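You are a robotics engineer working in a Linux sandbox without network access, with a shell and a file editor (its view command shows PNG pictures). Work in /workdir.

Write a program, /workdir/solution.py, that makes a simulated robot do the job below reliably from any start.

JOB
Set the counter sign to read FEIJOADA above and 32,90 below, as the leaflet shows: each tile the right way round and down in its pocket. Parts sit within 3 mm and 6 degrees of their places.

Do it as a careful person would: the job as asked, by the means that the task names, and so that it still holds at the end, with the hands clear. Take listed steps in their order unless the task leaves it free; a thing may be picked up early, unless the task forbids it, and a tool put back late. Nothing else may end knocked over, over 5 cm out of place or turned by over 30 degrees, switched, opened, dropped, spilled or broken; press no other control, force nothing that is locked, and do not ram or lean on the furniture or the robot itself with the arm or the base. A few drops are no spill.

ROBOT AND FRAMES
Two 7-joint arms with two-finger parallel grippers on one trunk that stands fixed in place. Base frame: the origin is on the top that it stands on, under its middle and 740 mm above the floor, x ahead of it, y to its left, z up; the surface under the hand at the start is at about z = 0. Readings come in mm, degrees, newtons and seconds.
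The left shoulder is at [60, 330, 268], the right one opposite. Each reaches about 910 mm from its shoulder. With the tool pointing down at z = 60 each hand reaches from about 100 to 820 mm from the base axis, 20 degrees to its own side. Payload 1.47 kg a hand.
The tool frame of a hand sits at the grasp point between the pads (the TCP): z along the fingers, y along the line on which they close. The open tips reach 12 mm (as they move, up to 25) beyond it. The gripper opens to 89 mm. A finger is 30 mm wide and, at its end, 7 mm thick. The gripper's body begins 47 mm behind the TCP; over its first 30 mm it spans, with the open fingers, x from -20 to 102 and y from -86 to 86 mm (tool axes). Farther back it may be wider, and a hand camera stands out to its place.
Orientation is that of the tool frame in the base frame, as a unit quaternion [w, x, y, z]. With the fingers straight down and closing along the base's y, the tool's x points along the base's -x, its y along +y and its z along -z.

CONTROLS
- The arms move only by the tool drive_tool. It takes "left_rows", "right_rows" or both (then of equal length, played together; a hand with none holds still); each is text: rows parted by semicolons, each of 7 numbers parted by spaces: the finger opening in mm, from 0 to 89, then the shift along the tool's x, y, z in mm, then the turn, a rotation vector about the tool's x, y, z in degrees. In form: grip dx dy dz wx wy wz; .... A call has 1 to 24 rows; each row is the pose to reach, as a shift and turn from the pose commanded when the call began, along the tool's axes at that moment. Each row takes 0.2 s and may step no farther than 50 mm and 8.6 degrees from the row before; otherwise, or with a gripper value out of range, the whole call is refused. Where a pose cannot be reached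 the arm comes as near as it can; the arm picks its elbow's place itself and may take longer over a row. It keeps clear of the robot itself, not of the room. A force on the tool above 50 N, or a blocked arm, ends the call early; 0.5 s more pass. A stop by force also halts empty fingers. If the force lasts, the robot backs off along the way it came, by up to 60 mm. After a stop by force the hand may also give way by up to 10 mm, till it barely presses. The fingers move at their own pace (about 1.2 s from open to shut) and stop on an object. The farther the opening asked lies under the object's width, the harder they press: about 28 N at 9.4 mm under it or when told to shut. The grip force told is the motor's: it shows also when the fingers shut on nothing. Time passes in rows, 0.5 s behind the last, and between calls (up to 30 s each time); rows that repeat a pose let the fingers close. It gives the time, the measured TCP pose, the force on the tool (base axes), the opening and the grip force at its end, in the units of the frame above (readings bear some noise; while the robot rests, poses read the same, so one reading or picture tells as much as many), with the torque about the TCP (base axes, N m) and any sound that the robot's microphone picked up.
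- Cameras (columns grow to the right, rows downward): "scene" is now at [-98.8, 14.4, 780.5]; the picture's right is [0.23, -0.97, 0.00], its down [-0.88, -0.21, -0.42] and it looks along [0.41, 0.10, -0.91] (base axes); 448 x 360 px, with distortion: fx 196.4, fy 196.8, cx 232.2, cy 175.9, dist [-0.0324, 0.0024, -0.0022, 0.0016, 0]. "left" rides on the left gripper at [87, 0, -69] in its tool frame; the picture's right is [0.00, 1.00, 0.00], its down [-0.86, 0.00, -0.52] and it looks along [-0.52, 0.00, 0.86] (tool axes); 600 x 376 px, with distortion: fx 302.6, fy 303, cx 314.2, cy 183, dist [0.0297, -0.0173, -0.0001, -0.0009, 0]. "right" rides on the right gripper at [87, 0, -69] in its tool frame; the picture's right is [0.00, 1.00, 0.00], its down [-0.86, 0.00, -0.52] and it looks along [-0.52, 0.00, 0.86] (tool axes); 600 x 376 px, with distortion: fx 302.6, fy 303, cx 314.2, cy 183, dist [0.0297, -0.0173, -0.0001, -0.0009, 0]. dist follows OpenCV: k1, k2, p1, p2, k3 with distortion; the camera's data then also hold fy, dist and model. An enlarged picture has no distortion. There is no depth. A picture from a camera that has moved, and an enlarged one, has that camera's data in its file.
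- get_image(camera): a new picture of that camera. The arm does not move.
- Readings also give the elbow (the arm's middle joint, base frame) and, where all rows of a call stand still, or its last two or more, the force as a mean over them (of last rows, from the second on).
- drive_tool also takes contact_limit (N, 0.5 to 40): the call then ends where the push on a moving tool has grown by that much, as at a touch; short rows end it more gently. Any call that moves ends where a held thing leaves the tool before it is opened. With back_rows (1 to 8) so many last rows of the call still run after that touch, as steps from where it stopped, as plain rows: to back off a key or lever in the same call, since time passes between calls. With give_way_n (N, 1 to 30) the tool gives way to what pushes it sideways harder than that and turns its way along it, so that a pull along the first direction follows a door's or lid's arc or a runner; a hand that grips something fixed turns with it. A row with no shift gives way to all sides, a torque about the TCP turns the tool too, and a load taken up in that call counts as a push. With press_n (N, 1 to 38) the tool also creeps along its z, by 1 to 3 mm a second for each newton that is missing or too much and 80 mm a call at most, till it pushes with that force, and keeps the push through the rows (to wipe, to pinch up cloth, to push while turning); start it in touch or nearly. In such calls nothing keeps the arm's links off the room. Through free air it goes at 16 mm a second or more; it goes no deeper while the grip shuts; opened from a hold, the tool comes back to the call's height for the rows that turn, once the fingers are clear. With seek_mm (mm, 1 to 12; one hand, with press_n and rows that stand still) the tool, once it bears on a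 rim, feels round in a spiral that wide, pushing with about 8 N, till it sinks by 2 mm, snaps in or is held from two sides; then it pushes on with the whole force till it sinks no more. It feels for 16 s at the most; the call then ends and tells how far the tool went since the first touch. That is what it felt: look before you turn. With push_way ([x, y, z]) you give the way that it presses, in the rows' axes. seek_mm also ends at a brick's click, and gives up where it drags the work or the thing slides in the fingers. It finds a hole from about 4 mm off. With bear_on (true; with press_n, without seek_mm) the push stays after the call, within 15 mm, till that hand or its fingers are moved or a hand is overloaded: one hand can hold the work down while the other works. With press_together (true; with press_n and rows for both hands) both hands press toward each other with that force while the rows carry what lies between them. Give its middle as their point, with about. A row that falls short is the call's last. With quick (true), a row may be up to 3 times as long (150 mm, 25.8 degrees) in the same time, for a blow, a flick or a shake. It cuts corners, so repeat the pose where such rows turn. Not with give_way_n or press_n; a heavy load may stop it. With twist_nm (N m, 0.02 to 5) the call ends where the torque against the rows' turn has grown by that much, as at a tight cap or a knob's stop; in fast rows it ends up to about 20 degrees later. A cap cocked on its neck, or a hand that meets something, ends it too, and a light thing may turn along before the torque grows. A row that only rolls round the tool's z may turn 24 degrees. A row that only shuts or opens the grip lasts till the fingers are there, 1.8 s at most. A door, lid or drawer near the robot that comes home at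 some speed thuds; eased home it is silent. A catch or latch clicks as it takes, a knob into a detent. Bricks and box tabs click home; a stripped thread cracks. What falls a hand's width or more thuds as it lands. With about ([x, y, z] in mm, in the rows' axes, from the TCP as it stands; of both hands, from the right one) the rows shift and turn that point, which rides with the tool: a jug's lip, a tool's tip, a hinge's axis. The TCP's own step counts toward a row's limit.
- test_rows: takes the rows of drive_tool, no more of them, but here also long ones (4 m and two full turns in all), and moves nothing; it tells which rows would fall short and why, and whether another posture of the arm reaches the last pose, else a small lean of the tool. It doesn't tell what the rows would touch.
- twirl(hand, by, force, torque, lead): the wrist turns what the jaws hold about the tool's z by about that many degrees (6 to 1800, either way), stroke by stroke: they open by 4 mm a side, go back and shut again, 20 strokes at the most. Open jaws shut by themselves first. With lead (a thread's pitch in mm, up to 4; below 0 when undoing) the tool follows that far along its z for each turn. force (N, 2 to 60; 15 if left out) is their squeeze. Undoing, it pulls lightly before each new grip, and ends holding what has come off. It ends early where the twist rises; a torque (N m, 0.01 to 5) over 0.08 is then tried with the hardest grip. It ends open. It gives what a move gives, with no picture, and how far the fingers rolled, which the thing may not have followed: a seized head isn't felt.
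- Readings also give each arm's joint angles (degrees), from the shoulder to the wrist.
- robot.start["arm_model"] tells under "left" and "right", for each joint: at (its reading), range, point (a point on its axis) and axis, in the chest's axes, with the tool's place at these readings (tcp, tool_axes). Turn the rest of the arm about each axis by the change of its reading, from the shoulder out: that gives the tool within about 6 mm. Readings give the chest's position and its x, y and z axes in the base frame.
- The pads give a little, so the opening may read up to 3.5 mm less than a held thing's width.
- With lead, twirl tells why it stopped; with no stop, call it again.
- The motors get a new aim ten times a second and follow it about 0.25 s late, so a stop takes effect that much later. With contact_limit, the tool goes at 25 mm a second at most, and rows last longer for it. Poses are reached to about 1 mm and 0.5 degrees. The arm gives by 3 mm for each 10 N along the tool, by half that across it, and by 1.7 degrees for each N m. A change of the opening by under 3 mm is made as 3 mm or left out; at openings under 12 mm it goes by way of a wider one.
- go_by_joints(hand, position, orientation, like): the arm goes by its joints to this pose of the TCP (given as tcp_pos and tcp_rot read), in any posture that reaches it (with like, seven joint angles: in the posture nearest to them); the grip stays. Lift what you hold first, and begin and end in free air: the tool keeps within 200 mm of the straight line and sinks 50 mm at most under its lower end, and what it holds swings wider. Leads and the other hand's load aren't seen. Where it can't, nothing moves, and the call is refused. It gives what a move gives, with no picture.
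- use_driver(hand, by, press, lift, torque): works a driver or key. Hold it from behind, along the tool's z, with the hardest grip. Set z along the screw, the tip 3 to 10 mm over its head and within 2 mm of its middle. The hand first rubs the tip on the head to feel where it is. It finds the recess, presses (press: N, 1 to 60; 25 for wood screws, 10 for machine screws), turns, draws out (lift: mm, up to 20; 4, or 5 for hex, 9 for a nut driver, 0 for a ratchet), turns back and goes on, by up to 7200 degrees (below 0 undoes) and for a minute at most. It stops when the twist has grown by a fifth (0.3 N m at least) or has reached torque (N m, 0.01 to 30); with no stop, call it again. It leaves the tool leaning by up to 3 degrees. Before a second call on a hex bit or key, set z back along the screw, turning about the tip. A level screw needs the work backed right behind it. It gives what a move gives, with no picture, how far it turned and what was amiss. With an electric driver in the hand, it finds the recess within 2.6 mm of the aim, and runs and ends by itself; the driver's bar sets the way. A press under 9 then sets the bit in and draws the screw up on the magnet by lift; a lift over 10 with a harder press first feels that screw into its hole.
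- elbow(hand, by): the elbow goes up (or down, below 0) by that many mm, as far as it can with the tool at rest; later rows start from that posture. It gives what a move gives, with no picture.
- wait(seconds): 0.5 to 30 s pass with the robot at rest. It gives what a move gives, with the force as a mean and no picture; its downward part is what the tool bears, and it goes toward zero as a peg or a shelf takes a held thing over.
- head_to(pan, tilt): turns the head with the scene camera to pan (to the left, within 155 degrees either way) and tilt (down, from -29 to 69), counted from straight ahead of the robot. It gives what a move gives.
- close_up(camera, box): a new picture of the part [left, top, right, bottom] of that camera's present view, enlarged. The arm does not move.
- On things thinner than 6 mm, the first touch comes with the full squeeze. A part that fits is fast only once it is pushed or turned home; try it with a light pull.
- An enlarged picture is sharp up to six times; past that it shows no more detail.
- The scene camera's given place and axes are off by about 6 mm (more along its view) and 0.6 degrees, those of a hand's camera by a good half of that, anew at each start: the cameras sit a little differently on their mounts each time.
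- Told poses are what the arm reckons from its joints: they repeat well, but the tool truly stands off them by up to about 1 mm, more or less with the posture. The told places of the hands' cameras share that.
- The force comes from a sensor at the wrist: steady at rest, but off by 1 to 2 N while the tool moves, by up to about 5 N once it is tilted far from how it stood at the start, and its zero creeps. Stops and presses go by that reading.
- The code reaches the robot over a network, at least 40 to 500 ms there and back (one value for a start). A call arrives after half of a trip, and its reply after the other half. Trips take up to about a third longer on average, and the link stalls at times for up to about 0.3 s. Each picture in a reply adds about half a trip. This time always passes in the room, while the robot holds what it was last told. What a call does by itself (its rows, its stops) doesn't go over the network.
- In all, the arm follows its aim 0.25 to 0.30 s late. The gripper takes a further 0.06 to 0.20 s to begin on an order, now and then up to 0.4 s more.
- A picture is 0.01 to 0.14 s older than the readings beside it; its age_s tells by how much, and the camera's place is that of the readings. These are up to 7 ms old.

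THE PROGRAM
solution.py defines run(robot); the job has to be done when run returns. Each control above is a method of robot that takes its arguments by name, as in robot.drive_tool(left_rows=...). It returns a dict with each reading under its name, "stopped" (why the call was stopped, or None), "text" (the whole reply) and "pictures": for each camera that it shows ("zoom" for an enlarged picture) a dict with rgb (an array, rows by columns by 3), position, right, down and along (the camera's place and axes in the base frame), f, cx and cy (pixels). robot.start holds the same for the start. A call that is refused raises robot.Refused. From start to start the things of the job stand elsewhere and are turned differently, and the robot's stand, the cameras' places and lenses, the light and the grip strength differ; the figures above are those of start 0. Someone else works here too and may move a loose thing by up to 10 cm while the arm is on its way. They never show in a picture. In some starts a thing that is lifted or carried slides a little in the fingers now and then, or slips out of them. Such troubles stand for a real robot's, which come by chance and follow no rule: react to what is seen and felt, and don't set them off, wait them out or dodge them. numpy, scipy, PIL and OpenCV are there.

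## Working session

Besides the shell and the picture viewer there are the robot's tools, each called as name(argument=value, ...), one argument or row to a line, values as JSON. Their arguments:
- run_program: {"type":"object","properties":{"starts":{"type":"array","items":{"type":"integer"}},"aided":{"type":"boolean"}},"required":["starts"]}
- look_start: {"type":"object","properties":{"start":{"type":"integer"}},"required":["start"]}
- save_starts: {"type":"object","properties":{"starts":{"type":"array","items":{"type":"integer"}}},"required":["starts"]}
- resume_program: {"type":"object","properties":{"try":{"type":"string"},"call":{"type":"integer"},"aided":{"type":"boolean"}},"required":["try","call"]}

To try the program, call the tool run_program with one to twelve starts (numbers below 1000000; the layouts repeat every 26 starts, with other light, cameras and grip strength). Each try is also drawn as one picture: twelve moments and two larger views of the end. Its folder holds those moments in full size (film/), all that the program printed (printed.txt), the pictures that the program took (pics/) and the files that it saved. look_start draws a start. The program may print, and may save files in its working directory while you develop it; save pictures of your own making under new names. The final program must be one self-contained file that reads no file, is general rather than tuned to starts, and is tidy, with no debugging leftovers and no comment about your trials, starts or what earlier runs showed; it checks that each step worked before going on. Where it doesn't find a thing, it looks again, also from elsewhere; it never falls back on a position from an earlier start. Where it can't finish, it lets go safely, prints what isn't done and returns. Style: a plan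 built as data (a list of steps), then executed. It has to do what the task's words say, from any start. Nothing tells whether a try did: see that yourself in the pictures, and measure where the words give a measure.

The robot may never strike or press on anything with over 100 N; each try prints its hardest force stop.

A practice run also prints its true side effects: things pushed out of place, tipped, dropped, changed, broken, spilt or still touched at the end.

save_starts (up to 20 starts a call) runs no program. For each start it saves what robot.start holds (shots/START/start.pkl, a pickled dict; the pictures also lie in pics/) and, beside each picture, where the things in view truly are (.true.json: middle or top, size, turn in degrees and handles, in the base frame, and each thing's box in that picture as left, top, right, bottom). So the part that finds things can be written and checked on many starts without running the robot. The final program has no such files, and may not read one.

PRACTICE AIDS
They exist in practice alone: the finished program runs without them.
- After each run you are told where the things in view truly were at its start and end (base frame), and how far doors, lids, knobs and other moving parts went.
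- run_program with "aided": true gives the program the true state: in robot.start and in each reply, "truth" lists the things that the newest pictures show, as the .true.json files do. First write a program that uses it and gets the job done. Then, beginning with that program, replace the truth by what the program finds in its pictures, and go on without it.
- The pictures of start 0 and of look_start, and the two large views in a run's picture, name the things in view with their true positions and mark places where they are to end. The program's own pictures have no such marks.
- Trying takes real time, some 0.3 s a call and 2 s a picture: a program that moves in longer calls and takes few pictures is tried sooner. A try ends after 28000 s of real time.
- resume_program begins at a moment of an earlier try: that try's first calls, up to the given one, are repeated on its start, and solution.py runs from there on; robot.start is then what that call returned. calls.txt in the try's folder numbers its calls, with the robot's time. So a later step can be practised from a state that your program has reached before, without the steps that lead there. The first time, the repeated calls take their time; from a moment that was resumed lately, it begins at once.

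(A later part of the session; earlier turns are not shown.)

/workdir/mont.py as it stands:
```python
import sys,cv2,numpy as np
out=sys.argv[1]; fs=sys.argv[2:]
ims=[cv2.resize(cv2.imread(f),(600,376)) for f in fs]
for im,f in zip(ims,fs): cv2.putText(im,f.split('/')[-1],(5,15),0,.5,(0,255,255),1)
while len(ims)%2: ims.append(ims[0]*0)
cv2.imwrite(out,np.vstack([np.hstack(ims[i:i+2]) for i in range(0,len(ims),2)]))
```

View /workdir/runs/015_start0/film.png

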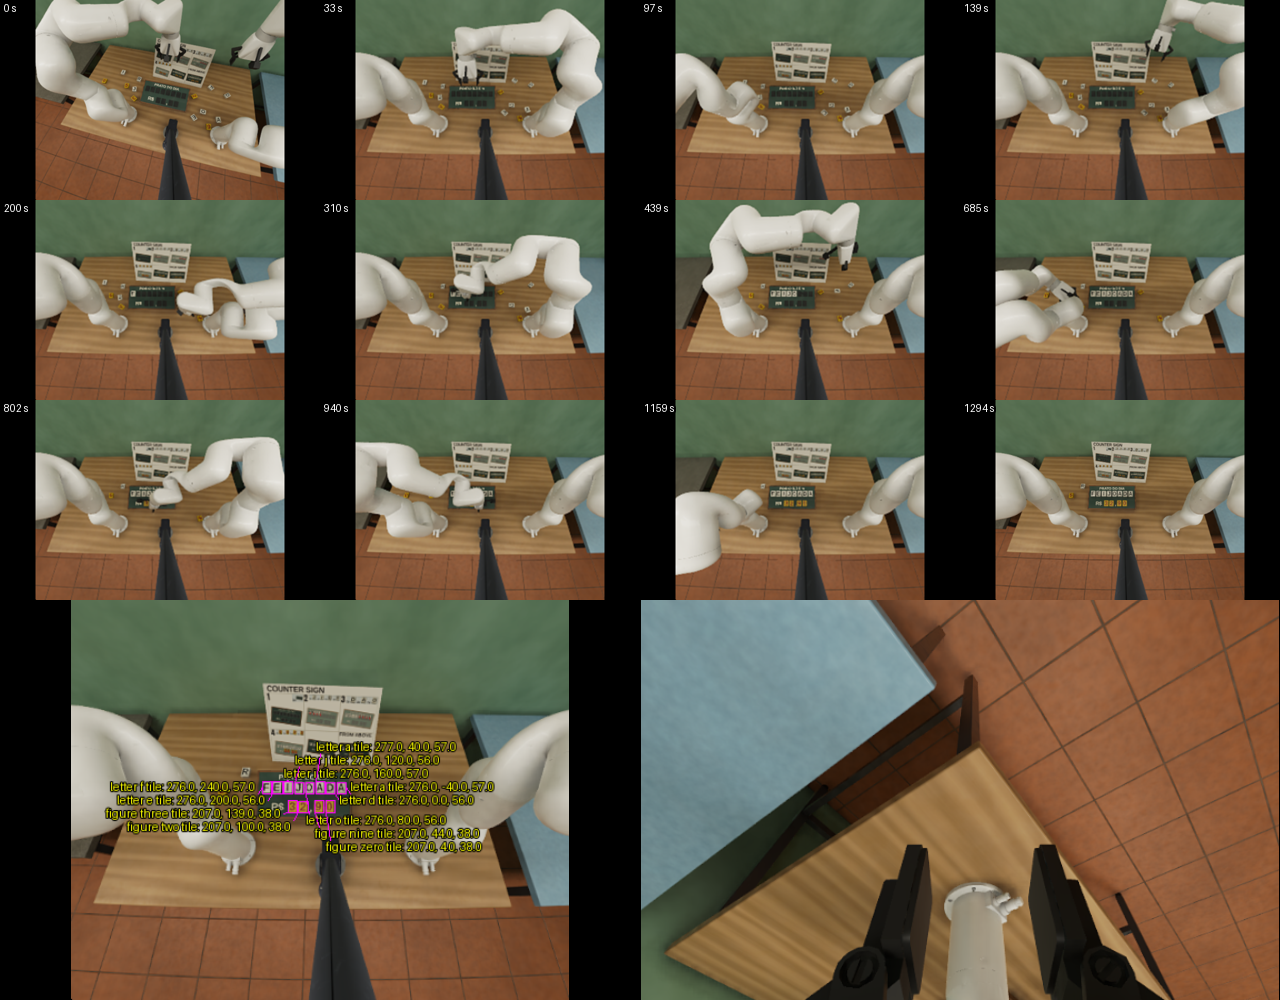

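```bash
cd /workdir; grep -v "saw \[\]" runs/015_start1/printed.txt | cut -c1-170 | grep -v "in None" | awk '/down True/{n++; if(n>2) next} !/down True/{n=0} {print}' | head -190
```

```text
calibrated right [306.26 249.71 -90.16] [-2.34 -0.64 -5.08  0.06 -0.15  0.03] [238, 240, 234]
   saw [('E', 254.0, -39.0, 18.0), ('J', 282.0, 496.0, 18.0), ('O', 369.0, -9.0, 18.0), ('R', 421.0, 500.0, 18.0)]
   move: go_by_joints was refused: it found no way there; nothing moved [-1.810e+01 -9.800e+00 -1.900e+00  1.047e+02 -1.000e-01  8.540e+01
  1.555e+02] [-125.  -10.    0.  105.    0.   85.    0.]
calibrated left [306.45 249.88 -90.  ] [ 0.1  -2.33 -2.03 -0.28 -0.29 -0.05] [236, 240, 236]
   saw [('3', 52.0, 441.0, 18.0)]
   search F [ 90. 489.  18.] 719
   saw [('A', 200.0, 593.0, 18.0), ('5', 336.0, 581.0, 18.0)]
   search F [150. -81.  18.] 646
   saw [('9', 113.0, 49.0, 18.0), ('2', 298.0, -95.0, 18.0), ('D', 338.0, -166.0, 18.0)]
   search F [540. 549.  18.] 551
   saw [('I', 462.0, 603.0, 18.0)]
   search F [270. 639.  18.] 463
   saw [('P', 250.0, 661.0, 18.0)]
   search F [ 510. -171.   18.] 376
   saw [('F', 457.0, -174.0, 18.0)]
  take F left [ 457. -174.   18.] cost 0.0 42.0 [ 52.  40.  -0.  79.   0.  60. -19.]
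  insert [-35. -62.  22. 176.  31.  53.  52.]
   held F [ 0.3   0.16  0.72 -0.02 -0.13 -0.03] [0.9  0.91] [ 1.25  0.2  -0.16  0.   -0.85 -0.01] -1.0
   sign [-0.17 -0.13  0.13 -0.    0.   -0.06] 108
   above [ 0.3   0.2  10.96]
   down True [ 0.1   0.08 -0.3 ] [0.9, -1.1, 0.8]
   seated F [ 0.3 -0.1 -1.6  0.5 -0.2  0.1] 0.99
  take E right [255. -39.  18.] cost 0.0 42.0 [ 56. -11.  -0. 151.  -0.  40. -48.]
  insert [ 66.  60.  24.  43. -36.  79.  -5.]
   move: go_by_joints was refused: it found no way there; nothing moved [ 53.2 -11.    2.9 150.9   0.8  40.2 -48.5] [ 66.  60.  24.  43. -36.  79.  -5.]
   move: go_by_joints was refused: it found no way there; nothing moved [ 55.8  -0.8   8.1 126.7   0.   54.2 -40.1] [ 66.  60.  24.  43. -36.  79.  -5.]
   move: go_by_joints was refused: it found no way there; nothing moved [ 59.   14.8  11.4  95.4  -3.2  70.1 -32.9] [ 66.  60.  24.  43. -36.  79.  -5.]
   move: go_by_joints was refused: it found no way there; nothing moved [ 58.8  14.4  12.   86.1  -3.1  79.9 -33. ] [ 66.  60.  24.  43. -36.  79.  -5.]
   move: go_by_joints was refused: it found no way there; nothing moved [ 59.1  16.3  12.5  73.6  -3.6  90.5 -32.9] [ 66.  60.  24.  43. -36.  79.  -5.]
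   move: go_by_joints was refused: it found no way there; nothing moved [ 60.6  22.3  13.   54.5  -5.1 103.7 -32.5] [ 66.  60.  24.  43. -36.  79.  -5.]
E: the right arm found no clear way
  lay [210. -30.  18.] [  63.  -14.   -0.  154.   -0.   40. -117.]
   held E [-0.13  0.2  -0.55  0.04 -0.15 -0.04] [0.95 0.95] [-0.02  0.2  -0.66  0.04 -0.31 -0.04] -1.0
  take E right [210. -30.  18.] cost 18.75 42.0 [  55.   -7.   -0.  145.   16.   52. -136.]
E: the E slipped out of the fingers
   search E [210.         -19.93650761  18.        ] 974
   saw [('E', 247.0, -31.0, 18.0), ('A', 294.0, -247.0, 18.0)]
  take E right [247. -31.  18.] cost 18.75 42.0 [  50.   -4.    0.  142.   16.   51. -134.]
  insert [ 75.  38.  -4.  82. -11.  41. -13.]
   held E [ 0.08  0.45 -0.35  0.02 -0.1   0.01] [0.95 0.95] [ 0.09  0.45 -0.37  0.02 -0.19  0.01] -0.97
   sign [ 0.25  0.16  0.32  0.01 -0.01 -0.12] 81
   above [ 0.17  0.72 10.59]
   down False [ 0.27 -0.39 -0.5 ] [0.0, 0.2, -0.9]
   seated E [ 0.3 -0.4 -1.8  1.6 -0.4  0.3] 0.98
  take I left [462. 603.  18.] cost 0.0 42.0 [-34.  13.   0. 123.  -0.  45. -91.]
  insert [ 35. -70. -34. 176. -43.  61. -54.]
   held I [ 0.27  0.29  0.65  0.06 -0.27 -0.05] [0.92 0.88] [ 2.99  0.21 -1.93  0.05 -3.79 -0.05] -1.0
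   sign [-0.14 -0.28 -0.05  0.01 -0.01  0.23] 92
   above [-0.08 -0.23 11.  ]
   down False [ 0.02  0.09 -0.17] [0.8, 0.0, 1.0]
   seated I [-0.2  0.7 -1.1 -0.5  2.1  0.4] 1.0
  take J left [282. 496.  18.] cost 0.0 42.0 [-37. -27.   0. 165.   0.  43.  55.]
  insert [ 35. -62. -22. 176. -31.  53. -52.]
   held J [-0.09 -0.02 -0.21  0.    0.16 -0.03] [0.94 0.94] [-0.33 -0.01 -0.43  0.01  0.47 -0.01] 1.0
   sign [-0.02  0.1  -0.12  0.   -0.01 -0.06] 106
   above [-0.22 -0.5  10.91]
   down False [-0.32  0.26 -0.17] [1.6, 0.3, 0.4]
   seated J [-0.5  0.3 -1.9  0.6 -0.8 -0.4] 0.99
  take O left [370.  -8.  18.] cost 0.0 42.0 [ 47.   8.   0. 129.  -0.  43.  10.]
  insert [ 27. -53.   0. 175.  -9.  45. -58.]
O: the O slipped out of the fingers
   search O [360.          69.94789135  80.        ] 974
   saw [('O', 396.0, 53.0, 18.0)]
  take O right [396.  53.  18.] cost 28.0 42.0 [ 48.  16.  -0. 117.  -0.  46. -89.]
   search O [360.          39.94789135  18.        ] 974
   saw [('O', 396.0, 54.0, 18.0)]
  take O right [396.  54.  18.] cost 28.0 42.0 [ 48.  16.  -0. 118.  -0.  46. -87.]
   search O [360.          39.94789135  18.        ] 974
   saw [('O', 396.0, 53.0, 18.0)]
  take O right [396.  53.  18.] cost 28.0 42.0 [ 48.  16.  -0. 118.  -0.  46. -87.]
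   search O [360.          39.94789135  18.        ] 974
   saw [('O', 396.0, 54.0, 18.0)]
  take O right [396.  54.  18.] cost 28.0 42.0 [ 48.  16.  -0. 118.  -0.  46. -86.]
   search O [360.          39.94789135  18.        ] 974
   saw [('O', 396.0, 53.0, 18.0)]
  take O right [396.  53.  18.] cost 28.0 42.0 [ 48.  16.  -0. 118.  -0.  46. -86.]
O: the O was not where it had been seen
   search O [360.          39.94789135  18.        ] 974
   saw [('O', 396.0, 54.0, 18.0)]
  take O right [396.  54.  18.] cost 28.0 42.0 [ 48.  16.  -0. 117.  -0.  46. -87.]
   search O [360.          39.94789135  18.        ] 974
   saw [('O', 396.0, 53.0, 18.0)]
  take O right [396.  53.  18.] cost 28.0 42.0 [ 48.  16.  -0. 118.  -0.  46. -87.]
   search O [360.          39.94789135  18.        ] 974
   saw [('O', 396.0, 54.0, 18.0)]
  take O right [396.  54.  18.] cost 28.0 42.0 [ 48.  16.  -0. 117.  -0.  46. -87.]
   search O [360.          39.94789135  18.        ] 974
   saw [('O', 396.0, 53.0, 18.0)]
  take O right [396.  53.  18.] cost 28.0 42.0 [ 48.  16.  -0. 118.  -0.  46. -87.]
   search O [360.          39.94789135  18.        ] 974
   saw [('O', 396.0, 54.0, 18.0)]
  take O right [396.  54.  18.] cost 28.0 42.0 [ 48.  16.  -0. 118.  -0.  46. -87.]
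O: the O was not where it had been seen
   search O [360.          39.94789135  18.        ] 974
   saw [('O', 396.0, 53.0, 18.0)]
  take O right [396.  53.  18.] cost 28.0 42.0 [ 48.  16.  -0. 118.  -0.  46. -87.]
   search O [360.          39.94789135  18.        ] 974
   saw [('O', 396.0, 53.0, 18.0)]
  take O right [396.  53.  18.] cost 28.0 42.0 [ 48.  16.  -0. 118.  -0.  46. -88.]
   search O [360.          39.94789135  18.        ] 974
   saw [('O', 396.0, 53.0, 18.0)]
  take O right [396.  53.  18.] cost 28.0 42.0 [ 48.  16.  -0. 118.  -0.  46. -88.]
   search O [360.          39.94789135  18.        ] 974
   saw [('O', 396.0, 54.0, 18.0)]
  take O right [396.  54.  18.] cost 28.0 42.0 [ 48.  16.  -0. 118.  -0.  46. -86.]
   search O [360.          39.94789135  18.        ] 974
   saw [('O', 396.0, 53.0, 18.0)]
  take O right [396.  53.  18.] cost 28.0 42.0 [ 48.  16.  -0. 118.  -0.  46. -87.]
O: the O was not where it had been seen
   search O [360.          39.94789135  18.        ] 974
   saw [('O', 396.0, 54.0, 18.0)]
  take O right [396.  54.  18.] cost 28.0 42.0 [ 48.  16.  -0. 117.  -0.  46. -87.]
   search O [360.          39.94789135  18.        ] 974
   saw [('O', 396.0, 53.0, 18.0)]
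  take O right [396.  53.  18.] cost 28.0 42.0 [ 48.  16.  -0. 118.  -0.  46. -87.]
   search O [360.          39.94789135  18.        ] 974
   saw [('O', 396.0, 54.0, 18.0)]
  take O right [396.  54.  18.] cost 28.0 42.0 [ 48.  16.  -0. 117.  -0.  46. -87.]
   search O [360.          39.94789135  18.        ] 974
   saw [('O', 396.0, 54.0, 18.0)]
  take O right [396.  54.  18.] cost 28.0 42.0 [ 48.  16.  -0. 118.  -0.  46. -86.]
   search O [360.          39.94789135  18.        ] 974
   saw [('O', 396.0, 53.0, 18.0)]
  take O right [396.  53.  18.] cost 28.0 42.0 [ 48.  16.  -0. 118.  -0.  46. -87.]
O: the O was not where it had been seen
   search O [360.          39.94789135  18.        ] 974
   saw [('O', 396.0, 53.0, 18.0)]
  take O right [396.  53.  18.] cost 28.0 42.0 [ 48.  16.  -0. 118.  -0.  46. -87.]
   search O [360.          39.94789135  18.        ] 974
   saw [('O', 396.0, 53.0, 18.0)]
  take O right [396.  53.  18.] cost 28.0 42.0 [ 48.  16.  -0. 118.  -0.  46. -87.]
   search O [360.          39.94789135  18.        ] 974
   saw [('O', 396.0, 54.0, 18.0)]
  take O right [396.  54.  18.] cost 28.0 42.0 [ 48.  16.  -0. 118.  -0.  46. -87.]
   search O [360.          39.94789135  18.        ] 974
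   saw [('O', 396.0, 53.0, 18.0)]
  take O right [396.  53.  18.] cost 28.0 42.0 [ 48.  16.  -0. 118.  -0.  46. -87.]
   search O [360.          39.94789135  18.        ] 974
   saw [('O', 396.0, 53.0, 18.0)]
  take O right [396.  53.  18.] cost 28.0 42.0 [ 48.  16.  -0. 118.  -0.  46. -87.]
O: the O was not where it had been seen
   search O [360.          39.94789135  18.        ] 974
   saw [('O', 396.0, 53.0, 18.0)]
  take O right [396.  53.  18.] cost 28.0 42.0 [ 48.  16.  -0. 118.  -0.  46. -87.]
   search O [360.          39.94789135  18.        ] 974
   saw [('O', 396.0, 53.0, 18.0)]
  take O right [396.  53.  18.] cost 28.0 42.0 [ 48.  16.  -0. 118.  -0.  46. -87.]
   search O [360.          39.94789135  18.        ] 974
   saw [('O', 396.0, 53.0, 18.0)]
  take O right [396.  53.  18.] cost 28.0 42.0 [ 48.  16.  -0. 118.  -0.  46. -87.]
   search O [360.          39.94789135  18.        ] 974
   saw [('O', 396.0, 53.0, 18.0)]
  take O right [396.  53.  18.] cost 28.0 42.0 [ 48.  16.  -0. 118.  -0.  46. -87.]
   search O [360.          39.94789135  18.        ] 974
   saw [('O', 396.0, 53.0, 18.0)]
  take O right [396.  53.  18.] cost 28.0 42.0 [ 48.  16.  -0. 118.  -0.  46. -87.]
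O: the O was not where it had been seen
   search O [360.          39.94789135  18.        ] 974
   saw [('O', 396.0, 53.0, 18.0)]
  take O right [396.  53.  18.] cost 28.0 42.0 [ 48.  16.  -0. 118.  -0.  46. -87.]
   search O [360.          39.94789135  18.        ] 974
   saw [('O', 396.0, 53.0, 18.0)]
  take O right [396.  53.  18.] cost 28.0 42.0 [ 48.  16.  -0. 118.  -0.  46. -87.]
   search O [360.          39.94789135  18.        ] 974
   saw [('O', 396.0, 54.0, 18.0)]
  take O right [396.  54.  18.] cost 28.0 42.0 [ 48.  16.  -0. 117.  -0.  46. -87.]
   search O [360.          39.94789135  18.        ] 974
   saw [('O', 396.0, 53.0, 18.0)]
  take O right [396.  53.  18.] cost 28.0 42.0 [ 48.  16.  -0. 118.  -0.  46. -88.]
   search O [360.          39.94789135  18.        ] 974
   saw [('O', 395.0, 54.0, 18.0)]
  take O right [395.  54.  18.] cost 28.0 42.0 [ 48.  16.  -0. 118.  -0.  46. -87.]
O: the O was not where it had been seen
   search O [360.          39.94789135  18.        ] 974
   saw [('O', 396.0, 54.0, 18.0)]
  take O right [396.  54.  18.] cost 28.0 42.0 [ 48.  16.  -0. 117.  -0.  46. -88.]
   search O [360.          39.94789135  18.        ] 974
   saw [('O', 396.0, 53.0, 18.0)]
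  take O right [396.  53.  18.] cost 28.0 42.0 [ 48.  16.  -0. 118.  -0.  46. -87.]
   search O [360.          39.94789135  18.        ] 974
   saw [('O', 396.0, 53.0, 18.0)]
  take O right [396.  53.  18.] cost 28.0 42.0 [ 48.  16.  -0. 118.  -0.  46. -87.]
   search O [360.          39.94789135  18.        ] 974
   saw [('O', 396.0, 53.0, 18.0)]
  take O right [396.  53.  18.] cost 28.0 42.0 [ 48.  16.  -0. 118.  -0.  46. -87.]
   search O [360.          39.94789135  18.        ] 974
   saw [('O', 396.0, 53.0, 18.0)]
  take O right [396.  53.  18.] cost 28.0 42.0 [ 48.  16.  -0. 118.  -0.  46. -87.]
O: the O was not where it had been seen
```

View /workdir/runs/015_start1/film.png

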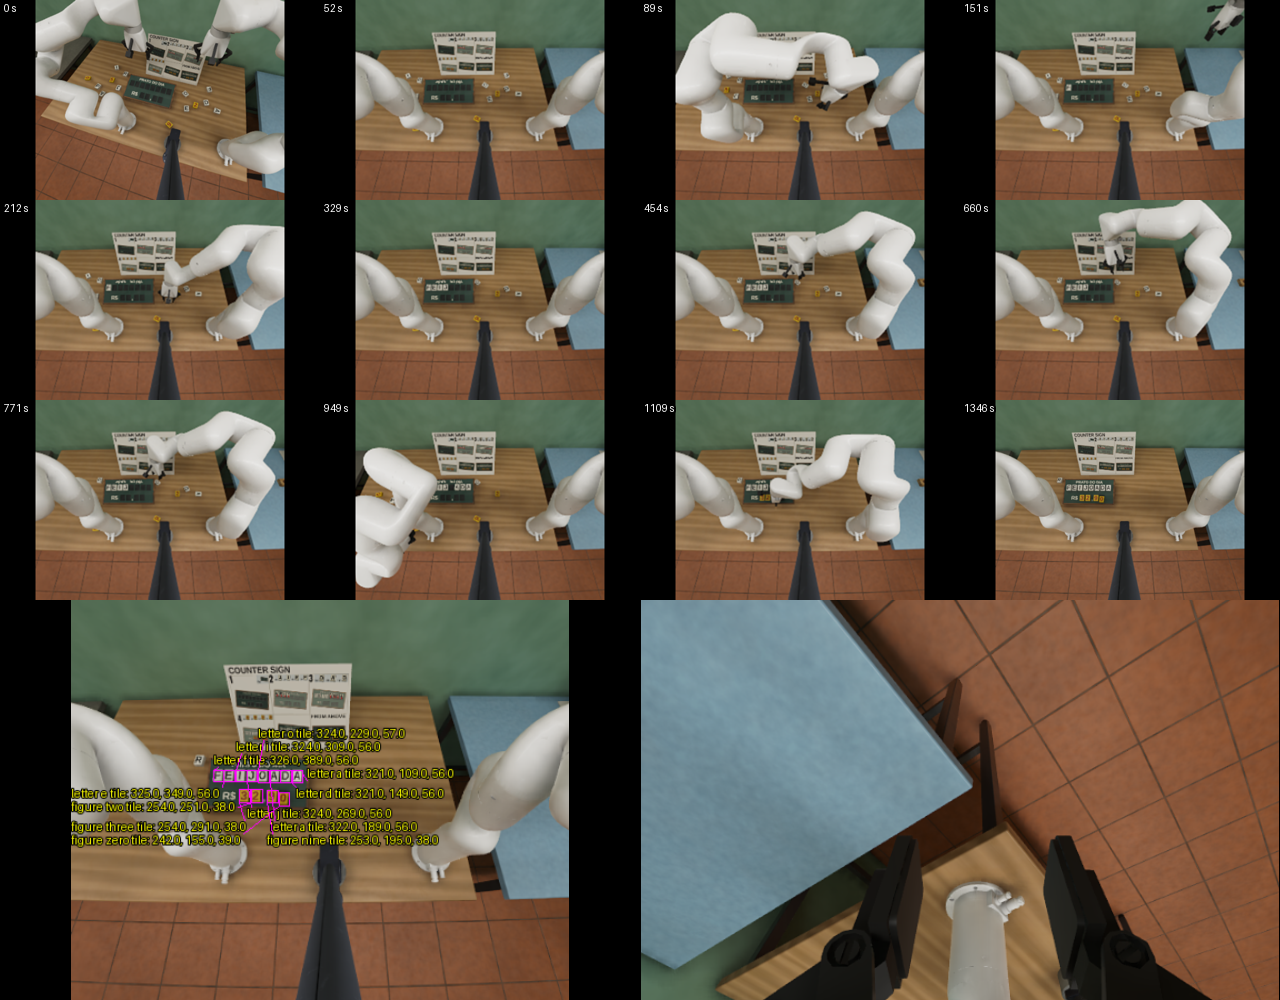

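```bash
cd /workdir; grep -v "saw \[\]" runs/015_start1/printed.txt | cut -c1-170 | grep -v "in None" | grep -v "search O\|take O right\|saw \[('O'\|O was not" | awk '/down True/{n++; if(n>3) next} !/down True/{n=0} {print}' | tail -n +58 | head -90; ls runs/015_start1/pics/*.png | sed 's/.*\///' | sort -n | tr '\n' ' '
```

```text
   down False [-0.32  0.26 -0.17] [1.6, 0.3, 0.4]
   seated J [-0.5  0.3 -1.9  0.6 -0.8 -0.4] 0.99
  take O left [370.  -8.  18.] cost 0.0 42.0 [ 47.   8.   0. 129.  -0.  43.  10.]
  insert [ 27. -53.   0. 175.  -9.  45. -58.]
O: the O slipped out of the fingers
not done: set_tile [4]
  take A left [199. 593.  18.] cost 0.0 42.0 [-62. -22.   0. 161.   0.  41.  20.]
  insert [ 34. -45.   1. 171. -12.  43. -47.]
   held A [ 0.24 -0.09 -1.87  0.03  0.24  0.03] [0.92 0.92] [-1.33 -0.19 -3.42  0.03  1.53  0.  ] 1.0
   sign [ 0.2   0.09  0.09  0.02 -0.01 -0.  ] 123
   above [ 0.16  0.26 10.56]
   down False [-0.04  0.33  0.39] [-0.2, 0.5, 3.2]
   seated A [-0.9  0.5 -1.  -0.4  0.9  0.3] 0.99
  take D left [ 337. -165.   18.] cost 0.0 42.0 [ 61.  26.  -0. 103.  -0.  51.  -9.]
D: the fingers did not get hold of the D
  take D left [ 338. -164.   18.] cost 0.0 42.0 [ 61.  26.  -0. 103.  -0.  51.  -8.]
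   saw [('D', 277.0, -190.0, 18.0)]
  take D left [ 277. -190.   18.] cost 0.0 42.0 [ 67.  25.  -0. 104.  -0.  51.  -2.]
  insert [ 41. -37.   2. 166. -14.  41. -38.]
   held D [-0.11 -0.17  0.32  0.   -0.25 -0.01] [0.93 0.93] [-0.21 -0.17  0.21  0.   -0.22 -0.01] 1.0
   sign [-0.08 -0.01  0.07  0.01 -0.02  0.01] 89
   above [ 0.26 -0.27 10.94]
   down True [-0.14  0.41  3.82] [1.1, 0.2, 0.2]
   down False [-0.35  0.61 -0.06] [-0.6, 0.2, -0.1]
   seated D [-0.7  0.7 -1.8  0.2 -0.  -0.1] 0.99
  take A left [ 294. -246.   18.] cost 0.0 42.0 [  68.   36.   -0.   86.   -0.   57. -121.]
  insert [ 46. -30.   2. 161. -16.  39. -31.]
   held A [ 0.37 -0.17 -3.29 -0.03  2.55 -0.06] [0.02 0.93] [ 0.37 -0.17 -3.29 -0.03  2.55 -0.06] 1.0
   sign [-0.05  0.16 -0.12  0.01 -0.01  0.01] 68
   above [-0.22  0.07 10.95]
   down True [-0.12  0.32 -0.09] [0.9, 0.1, 0.5]
   seated A [-0.1  0.3 -1.1 -0.5  0.8  0.4] 0.99
  take 3 left [ 52. 441.  18.] cost 78.75 42.0 [-124.  -30.  -34.  170.    7.   74. -150.]
3: the arm can't go in this way: left hand would fall short: row 2, 3, 4, 5 (row 2: the arm would meet the robot's body; short by 12.0 mm and 0.0 degrees; no clear postur
  take 3 left [ 52. 441.  18.] cost 106.75 42.0 [-124.  -28.  -35.  169.    8.   74. -151.]
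3: the arm can't go in this way: left hand would fall short: row 3, 4, 5 (row 3: the arm would meet the robot's body; short by 18.0 mm and 0.0 degrees; no clear posture r
  take 3 left [ 52. 441.  18.] cost 130.75 42.0 [-62. -28.  35. 168.  -8.  74. 152.]
3: the arm can't go in this way: left hand would fall short: row 2, 3, 4, 5 (row 2: the arm would meet the robot's body; short by 5.0 mm and 0.0 degrees; no clear posture
  take 3 left [ 52. 441.  18.] cost 130.75 42.0 [-125.  -27.  -35.  168.    8.   74. -152.]
3: the arm can't go in this way: left hand would fall short: row 3, 4, 5 (row 3: the arm would meet the robot's body; short by 15.0 mm and 0.0 degrees; no clear posture r
  take 3 left [ 52. 441.  18.] cost 97.06666666666666 32.0 [-94. -32.   0. 167.  -0.  73.  -0.]
   saw [('I', -211.0, 215.0, 18.0)]
  lay [130. 650.  18.] [-65. -21.   4. 164. -45.  37. -70.]
   held 3 [-0.08  0.39  0.49 -0.13  0.14 -0.  ] [0.83 0.84] [-0.02  2.63 -0.23 -0.03  0.25 -0.01] -0.0
  take 3 left [130. 650.  18.] cost 45.0 42.0 [-68.  10.   0. 126. -12.  72. 163.]
  insert [ 30. -49.  29. 173. -10.  67. 146.]
   held 3 [ 0.21  0.02 -2.51  0.01 -0.13 -0.02] [0.98 0.98] [ 4.600e-01  1.000e-02 -4.330e+00  1.000e-02 -1.496e+01 -2.000e-02] -0.87
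   sign [ 0.16 -0.1  -0.15 -0.    0.01  0.06] 44
   above [ 0.57 -0.51 11.1 ]
   down True [-0.22  0.35  0.41] [1.6, -0.7, 2.1]
   seated 3 [ 0.1 -0.2 -2.7  0.2 -0.3 -0.2] 1.0
  take 2 right [297. -94.  18.] cost 0.0 42.0 [ 45. -14.  -0. 154.  -0.  40. -43.]
  insert [ 81.  29.  -3.  95. -16.  54.  -3.]
   move: go_by_joints was refused: it found no way there; nothing moved [ 43.2 -14.4   1.6 154.    0.3  40.6 -43. ] [ 81.  29.  -3.  95. -16.  54.  -3.]
   move: go_by_joints was refused: it found no way there; nothing moved [ 46.9  -6.    8.4 132.5   0.8  53.7 -32.8] [ 81.  29.  -3.  95. -16.  54.  -3.]
   move: go_by_joints was refused: it found no way there; nothing moved [ 46.6 -10.    8.4 126.3   1.4  63.8 -33.3] [ 81.  29.  -3.  95. -16.  54.  -3.]
   move: go_by_joints was refused: it found no way there; nothing moved [ 46.2 -11.9   8.4 118.3   1.6  73.7 -33.5] [ 81.  29.  -3.  95. -16.  54.  -3.]
   move: go_by_joints was refused: it found no way there; nothing moved [ 45.8 -11.8   8.5 108.4   1.5  83.4 -33.6] [ 81.  29.  -3.  95. -16.  54.  -3.]
   move: go_by_joints was refused: it found no way there; nothing moved [ 45.4  -9.6   8.8  96.2   1.3  93.4 -33.4] [ 81.  29.  -3.  95. -16.  54.  -3.]
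2: the right arm found no clear way
  lay [290. -70.  18.] [  48.  -12.   -0.  152.   -0.   40. -132.]
   held 2 [ 1.06  0.56 -1.04  0.    0.25 -0.04] [0.96 0.96] [ 1.02  0.56 -0.98  0.    0.48 -0.05] -1.0
  take 2 right [290. -70.  18.] cost 18.75 42.0 [  41.   -2.    0.  140.   12.   55. -147.]
  insert [ 81.  19.  -6. 116. -18.  28.  -2.]
   held 2 [ 0.69  0.32 -1.39  0.01  0.37 -0.06] [0.98 0.98] [ 0.77  0.33 -1.48  0.01  0.99 -0.07] -0.97
   sign [ 0.02  0.41  0.06 -0.   -0.   -0.27] 52
   above [ 1.00e-02 -4.30e-01  1.09e+01]
   down True [0.61 0.44 2.18] [-0.1, -0.1, -1.0]
   down False [0.11 0.5  0.09] [-1.1, -3.1, -0.3]
   seated 2 [ 0.6 -0.7 -3.2 -0.9  2.  -0.4] 1.0
  take 9 right [113.  50.  18.] cost 46.75 42.0 [ 73.  -8.   0. 149.  24.  38. -97.]
  insert [ 79.   9.  -7. 129. -21.  24.  -1.]
   held 9 [ 0.3   0.43 -0.25  0.01 -0.21  0.  ] [0.95 0.96] [ 0.56  0.44 -0.8   0.02 -1.34  0.01] -0.97
   sign [-0.1  -0.04 -0.04 -0.   -0.    0.06] 36
   above [ 0.27 -0.34 11.25]
   down False [ 0.16  0.15 -0.47] [-0.4, 0.0, -0.8]
   seated 9 [ 0.5 -0.3 -2.   0.2 -0.9  0.1] 0.98
   search 0 [270.         279.94789135  80.        ] 687
   search 0 [360.          99.94789135  80.        ] 577
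   search 0 [360.         459.94789135  18.        ] 532
the right arm found no clear way
   search 0 [-30.         189.94789135  18.        ] 449
   search 0 [300.         369.94789135  80.        ] 428
   search 0 [ 30.         -50.05210865  18.        ] 419
   search 0 [  0.         399.94789135  18.        ] 413
   search 0 [330.         759.94789135  18.        ] 405
   saw [('0', 298.0, 784.0, 18.0)]
  take 0 left [298. 784.  18.] cost 0.0 42.0 [-62.  17.  -0. 117.  -0.  46. -47.]
  insert [ 53. -51.   1. 176. -15.  47. -26.]
   held 0 [ 0.09 -0.    0.25 -0.03 -0.04 -0.03] [0.98 0.98] [ 0.1  -0.01  0.26 -0.03 -0.07 -0.03] 1.0
000_left.png 000_right.png 000_scene.png 011_scene.png 017_right.png 021_right.png 025_right.png 036_left.png 040_left.png 044_left.png 047_left.png 053_left.png 060_left.png 063_left.png 068_left.png 074_left.png 085_left.png 094_left.png 103_right.png 125_right.png 134_right.png 142_right.png 147_right.png 156_right.png 164_right.png 173_left.png 182_left.png 190_left.png 195_left.png 204_left.png 212_left.png 217_left.png 226_left.png 235_right.png 238_right.png 243_right.png 246_right.png 250_right.png 253_right.png 258_right.png 261_right.png 265_right.png 268_right.png 272_right.png 276_right.png 280_right.png 283_right.png 287_right.png 290_right.png 295_right.png 298_right.png 302_right.png 305_right.png 309_right.png 313_right.png 317_right.png 320_right.png 324_right.png 327_right.png 332_right.png 335_right.png 339_right.png 342_right.png 346_right.png 349_right.png 354_right.png 357_right.png 361_right.png 364_right.png 368_right.png 371_right.png 376_right.png 379_right.png 383_right.png 386_right.png 390_right.png 393_right.png 398_right.png 401_right.png 405_right.png 408_right.png 412_right.png 415_right.png 419_right.png 423_right.png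 427_right.png 430_right.png 434_right.png 437_right.png 441_right.png 444_right.png 449_right.png 452_right.png 456_right.png 459_right.png 463_right.png 466_right.png 470_right.png 474_right.png 478_right.png 481_right.png 485_right.png 488_right.png 492_right.png 495_right.png 499_right.png 503_right.png 507_right.png 510_right.png 514_right.png 517_right.png 521_right.png 524_right.png 528_right.png 532_right.png 536_right.png 539_right.png 543_right.png 546_right.png 550_right.png 553_right.png 557_right.png 561_right.png 565_right.png 568_right.png 572_right.png 575_right.png 579_right.png 582_right.png 586_right.png 589_right.png 594_right.png 597_right.png 601_right.png 604_right.png 608_right.png 611_right.png 615_right.png 618_right.png 622_right.png 625_right.png 630_right.png 637_left.png 646_left.png 653_left.png 659_left.png 667_left.png 671_left.png 679_left.png 687_left.png 693_left.png 701_left.png 708_left.png 723_left.png 731_left.png 740_left.png 749_left.png 756_left.png 763_right.png 782_right.png 791_right.png 800_right.png 808_right.png 813_right.png 821_right.png 829_right.png 832_right.png 835_right.png 838_right.png 846_left.png 850_left.png 854_left.png 857_left.png 862_left.png 871_left.png 884_left.png 887_left.png 891_left.png 894_left.png 899_left.png 907_left.png 931_left.png 939_left.png 942_left.png 945_left.png 948_left.png 
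```

```bash
cd /workdir; python3 mont.py view/m.png runs/015_start1/pics/{235_right,238_right,884_left,887_left,899_left,939_left,945_left,948_left}.png; grep -n "held 0" -A22 runs/015_start1/printed.txt | cut -c1-150
```

```text
424:   held 0 [ 0.09 -0.    0.25 -0.03 -0.04 -0.03] [0.98 0.98] [ 0.1  -0.01  0.26 -0.03 -0.07 -0.03] 1.0
425-   sign [ 0.43 -0.41 -0.13 -0.   -0.    0.05] 26
426-   above [-0.13 -0.27 10.85]
427-   down True [-0.44  0.54  4.21] [1.1, 1.3, 0.4]
428-   down True [-0.24  0.71  4.48] [1.3, 1.2, 0.8]
429-   down True [-0.44  0.42  4.14] [1.0, 1.4, 0.9]
430-   down True [1.86 0.08 5.58] [1.0, 0.8, 0.3]
431-   down False [-1.14  0.22 -0.46] [1.0, 0.5, 0.1]
432-   seated 0 [-1.3  0.2 -1.6  0.2  0.2 -0.7] 1.0
433-   locate [302.43184358 251.36116592 -90.60011899] 0.8901795712671714
434-   sign [ 1.1   3.57 -0.13 -0.    0.    0.26] 20
435-   seated F [-0.7 -0.7 -0.2 -0.1 -1.9 -0.1] 0.99
436-   seated E [-0.5 -0.9 -0.5 -0.5 -1.7  0.5] 0.99
437-   seated I [ 0.4 -0.3 -0.3  0.4 -1.   0.7] 0.92
438-   seated J [ 0.5  0.3 -0.4  0.5  3.6 -0.2] 0.99
439-   seated A [ 0.1  0.8 -0.2 -1.  -0.1  0.3] 0.91
440-   seated D [ 0.5  1.1 -0.4 -1.1  2.8  0.3] 0.99
441-   seated A [ 0.5  1.4 -0.3  0.3  1.7  0.7] 0.98
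442-   seated 3 [ 0.3 -0.6 -0.2  3.3 -0.  -0.4] 1.0
443-   seated 2 [-0.1 -0.5 -0.3  4.9 -0.8  0.4] 1.0
444-   seated 9 [ 0.1  0.2 -0.2  3.   2.2  1.6] 0.98
445-   seated 0 [ 0.4  0.9 -0.2  2.7  2.6  1.5] 1.0
446-   locate [301.90233673 250.16974113 -89.84447296] 0.8157087204551781
```

View /workdir/view/m.png

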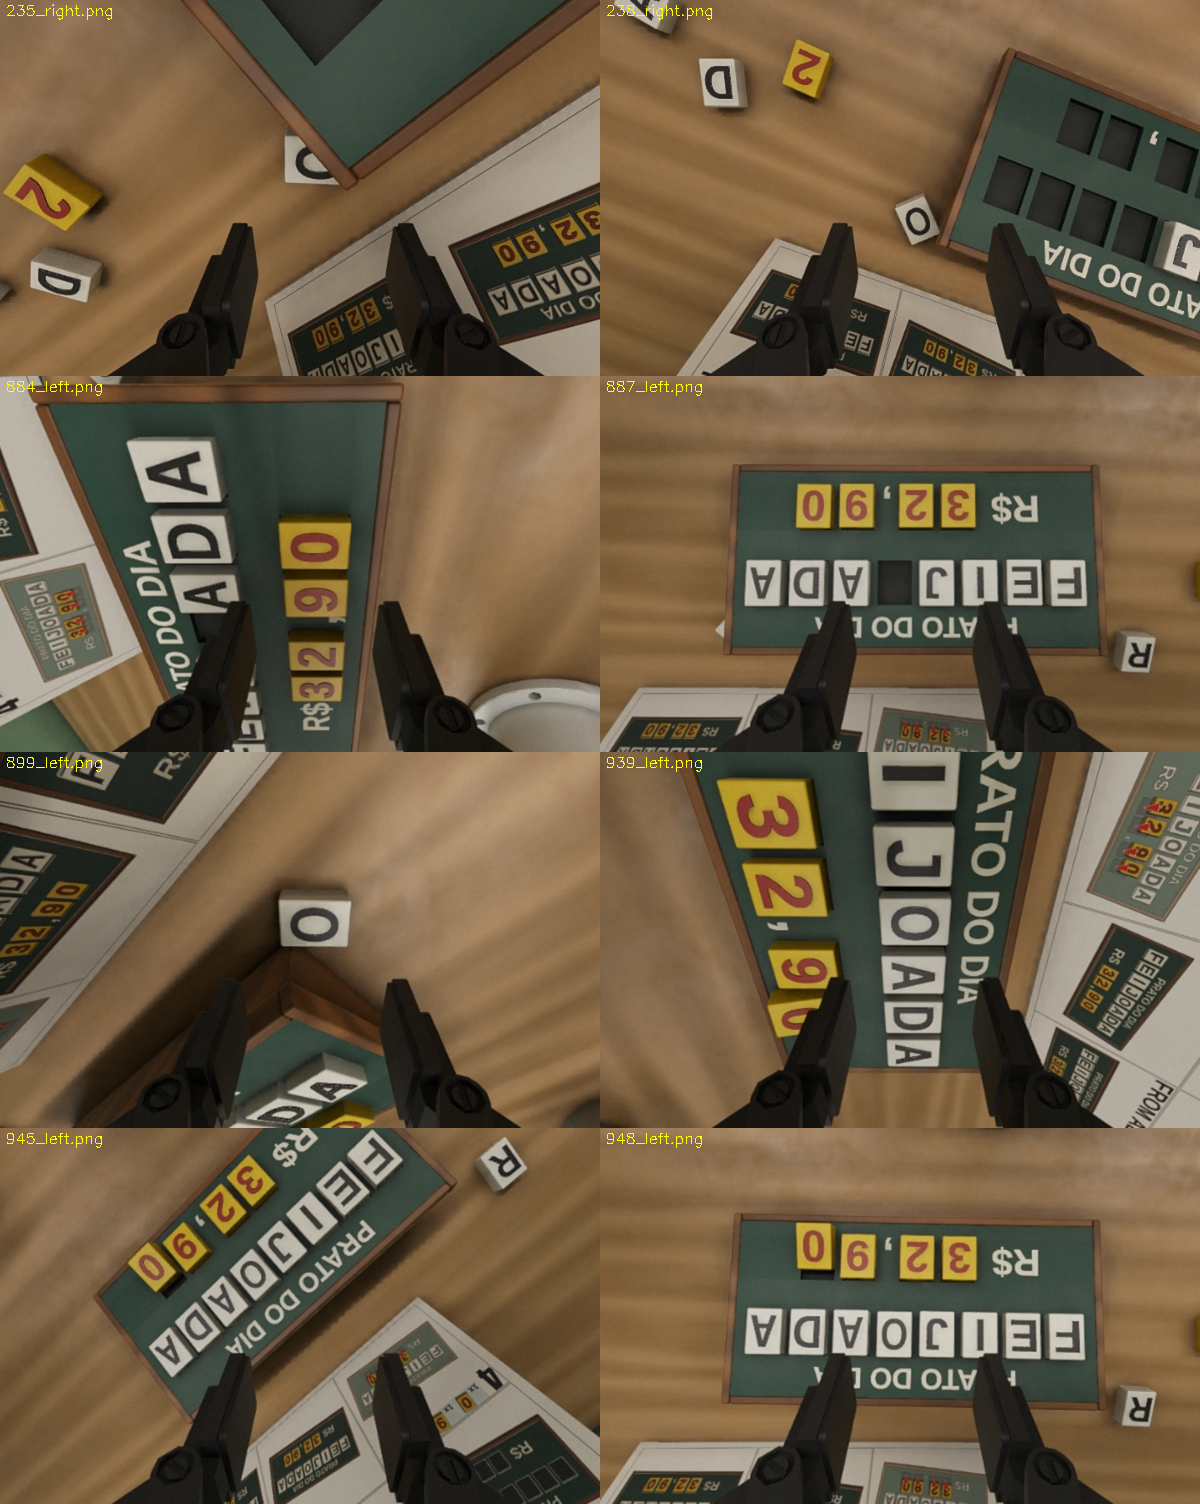

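```bash
cd /workdir; python3 mont.py view/m.png runs/015_start1/pics/{891_left,894_left,907_left,931_left}.png; sed -n 825,889p runs/015_start1/calls.txt | tr '\n' ';'; grep -n "take O left" -A8 runs/015_start1/printed.txt | tail -9 | cut -c1-150
```

```text
825 1253.6 s wait;826 1253.8 s get_image;827 1256.6 s drive_tool;828 1258.6 s drive_tool;829 1260.2 s drive_tool;830 1261.9 s drive_tool;831 1265.4 s go_by_joints;832 1265.6 s test_rows;833 1266.8 s wait;834 1267.0 s get_image;835 1270.9 s drive_tool;836 1271.8 s drive_tool;837 1273.5 s drive_tool;838 1274.5 s drive_tool;839 1276.2 s drive_tool;840 1277.1 s drive_tool;841 1278.8 s drive_tool;842 1279.8 s drive_tool;843 1281.4 s drive_tool;844 1282.5 s drive_tool;845 1284.1 s drive_tool;846 1285.0 s drive_tool;847 1286.8 s drive_tool;848 1287.8 s drive_tool;849 1289.4 s drive_tool;850 1290.3 s drive_tool;851 1292.0 s drive_tool;852 1293.0 s drive_tool;853 1294.8 s drive_tool;854 1296.5 s drive_tool;855 1297.5 s go_by_joints;856 1297.7 s test_rows;857 1298.9 s wait;858 1299.2 s get_image;859 1302.9 s drive_tool;860 1303.9 s drive_tool;861 1305.8 s drive_tool;862 1307.2 s drive_tool;863 1308.9 s drive_tool;864 1310.1 s wait;865 1310.4 s get_image;866 1316.9 s go_by_joints;867 1318.1 s wait;868 1318.3 s get_image;869 1326.1 s go_by_joints;870 1327.3 s wait;871 1327.5 s get_image;872 1336.4 s go_by_joints;873 1337.6 s wait;874 1337.8 s get_image;875 1342.8 s go_by_joints;876 1345.6 s go_by_joints;453:  take O left [396.  53.  18.] cost 0.0 42.0 [ 40.   4.   0. 134.   0.  42.  -5.]
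454-   saw []
455-   in None [-0.3  0.4  0.3 -0.  -0.1 -0.3]
456-  insert [ 27. -54.   0. 175.  -9.  46. 123.]
457-   held O [ 0.04 -0.09 -0.23  0.02  0.06  0.01] [0.93 0.93] [-0.63 -0.08 -0.89  0.03  0.69  0.01] 1.0
458-   sign [-2.31  1.36 -0.23  0.   -0.   -0.64] 18
459-   above [ 0.27 -0.7  11.02]
460-   down True [-0.44  0.38  5.44] [1.1, 0.6, 1.5]
461-   down True [0.75 0.98 5.29] [0.6, 0.5, 0.6]
```

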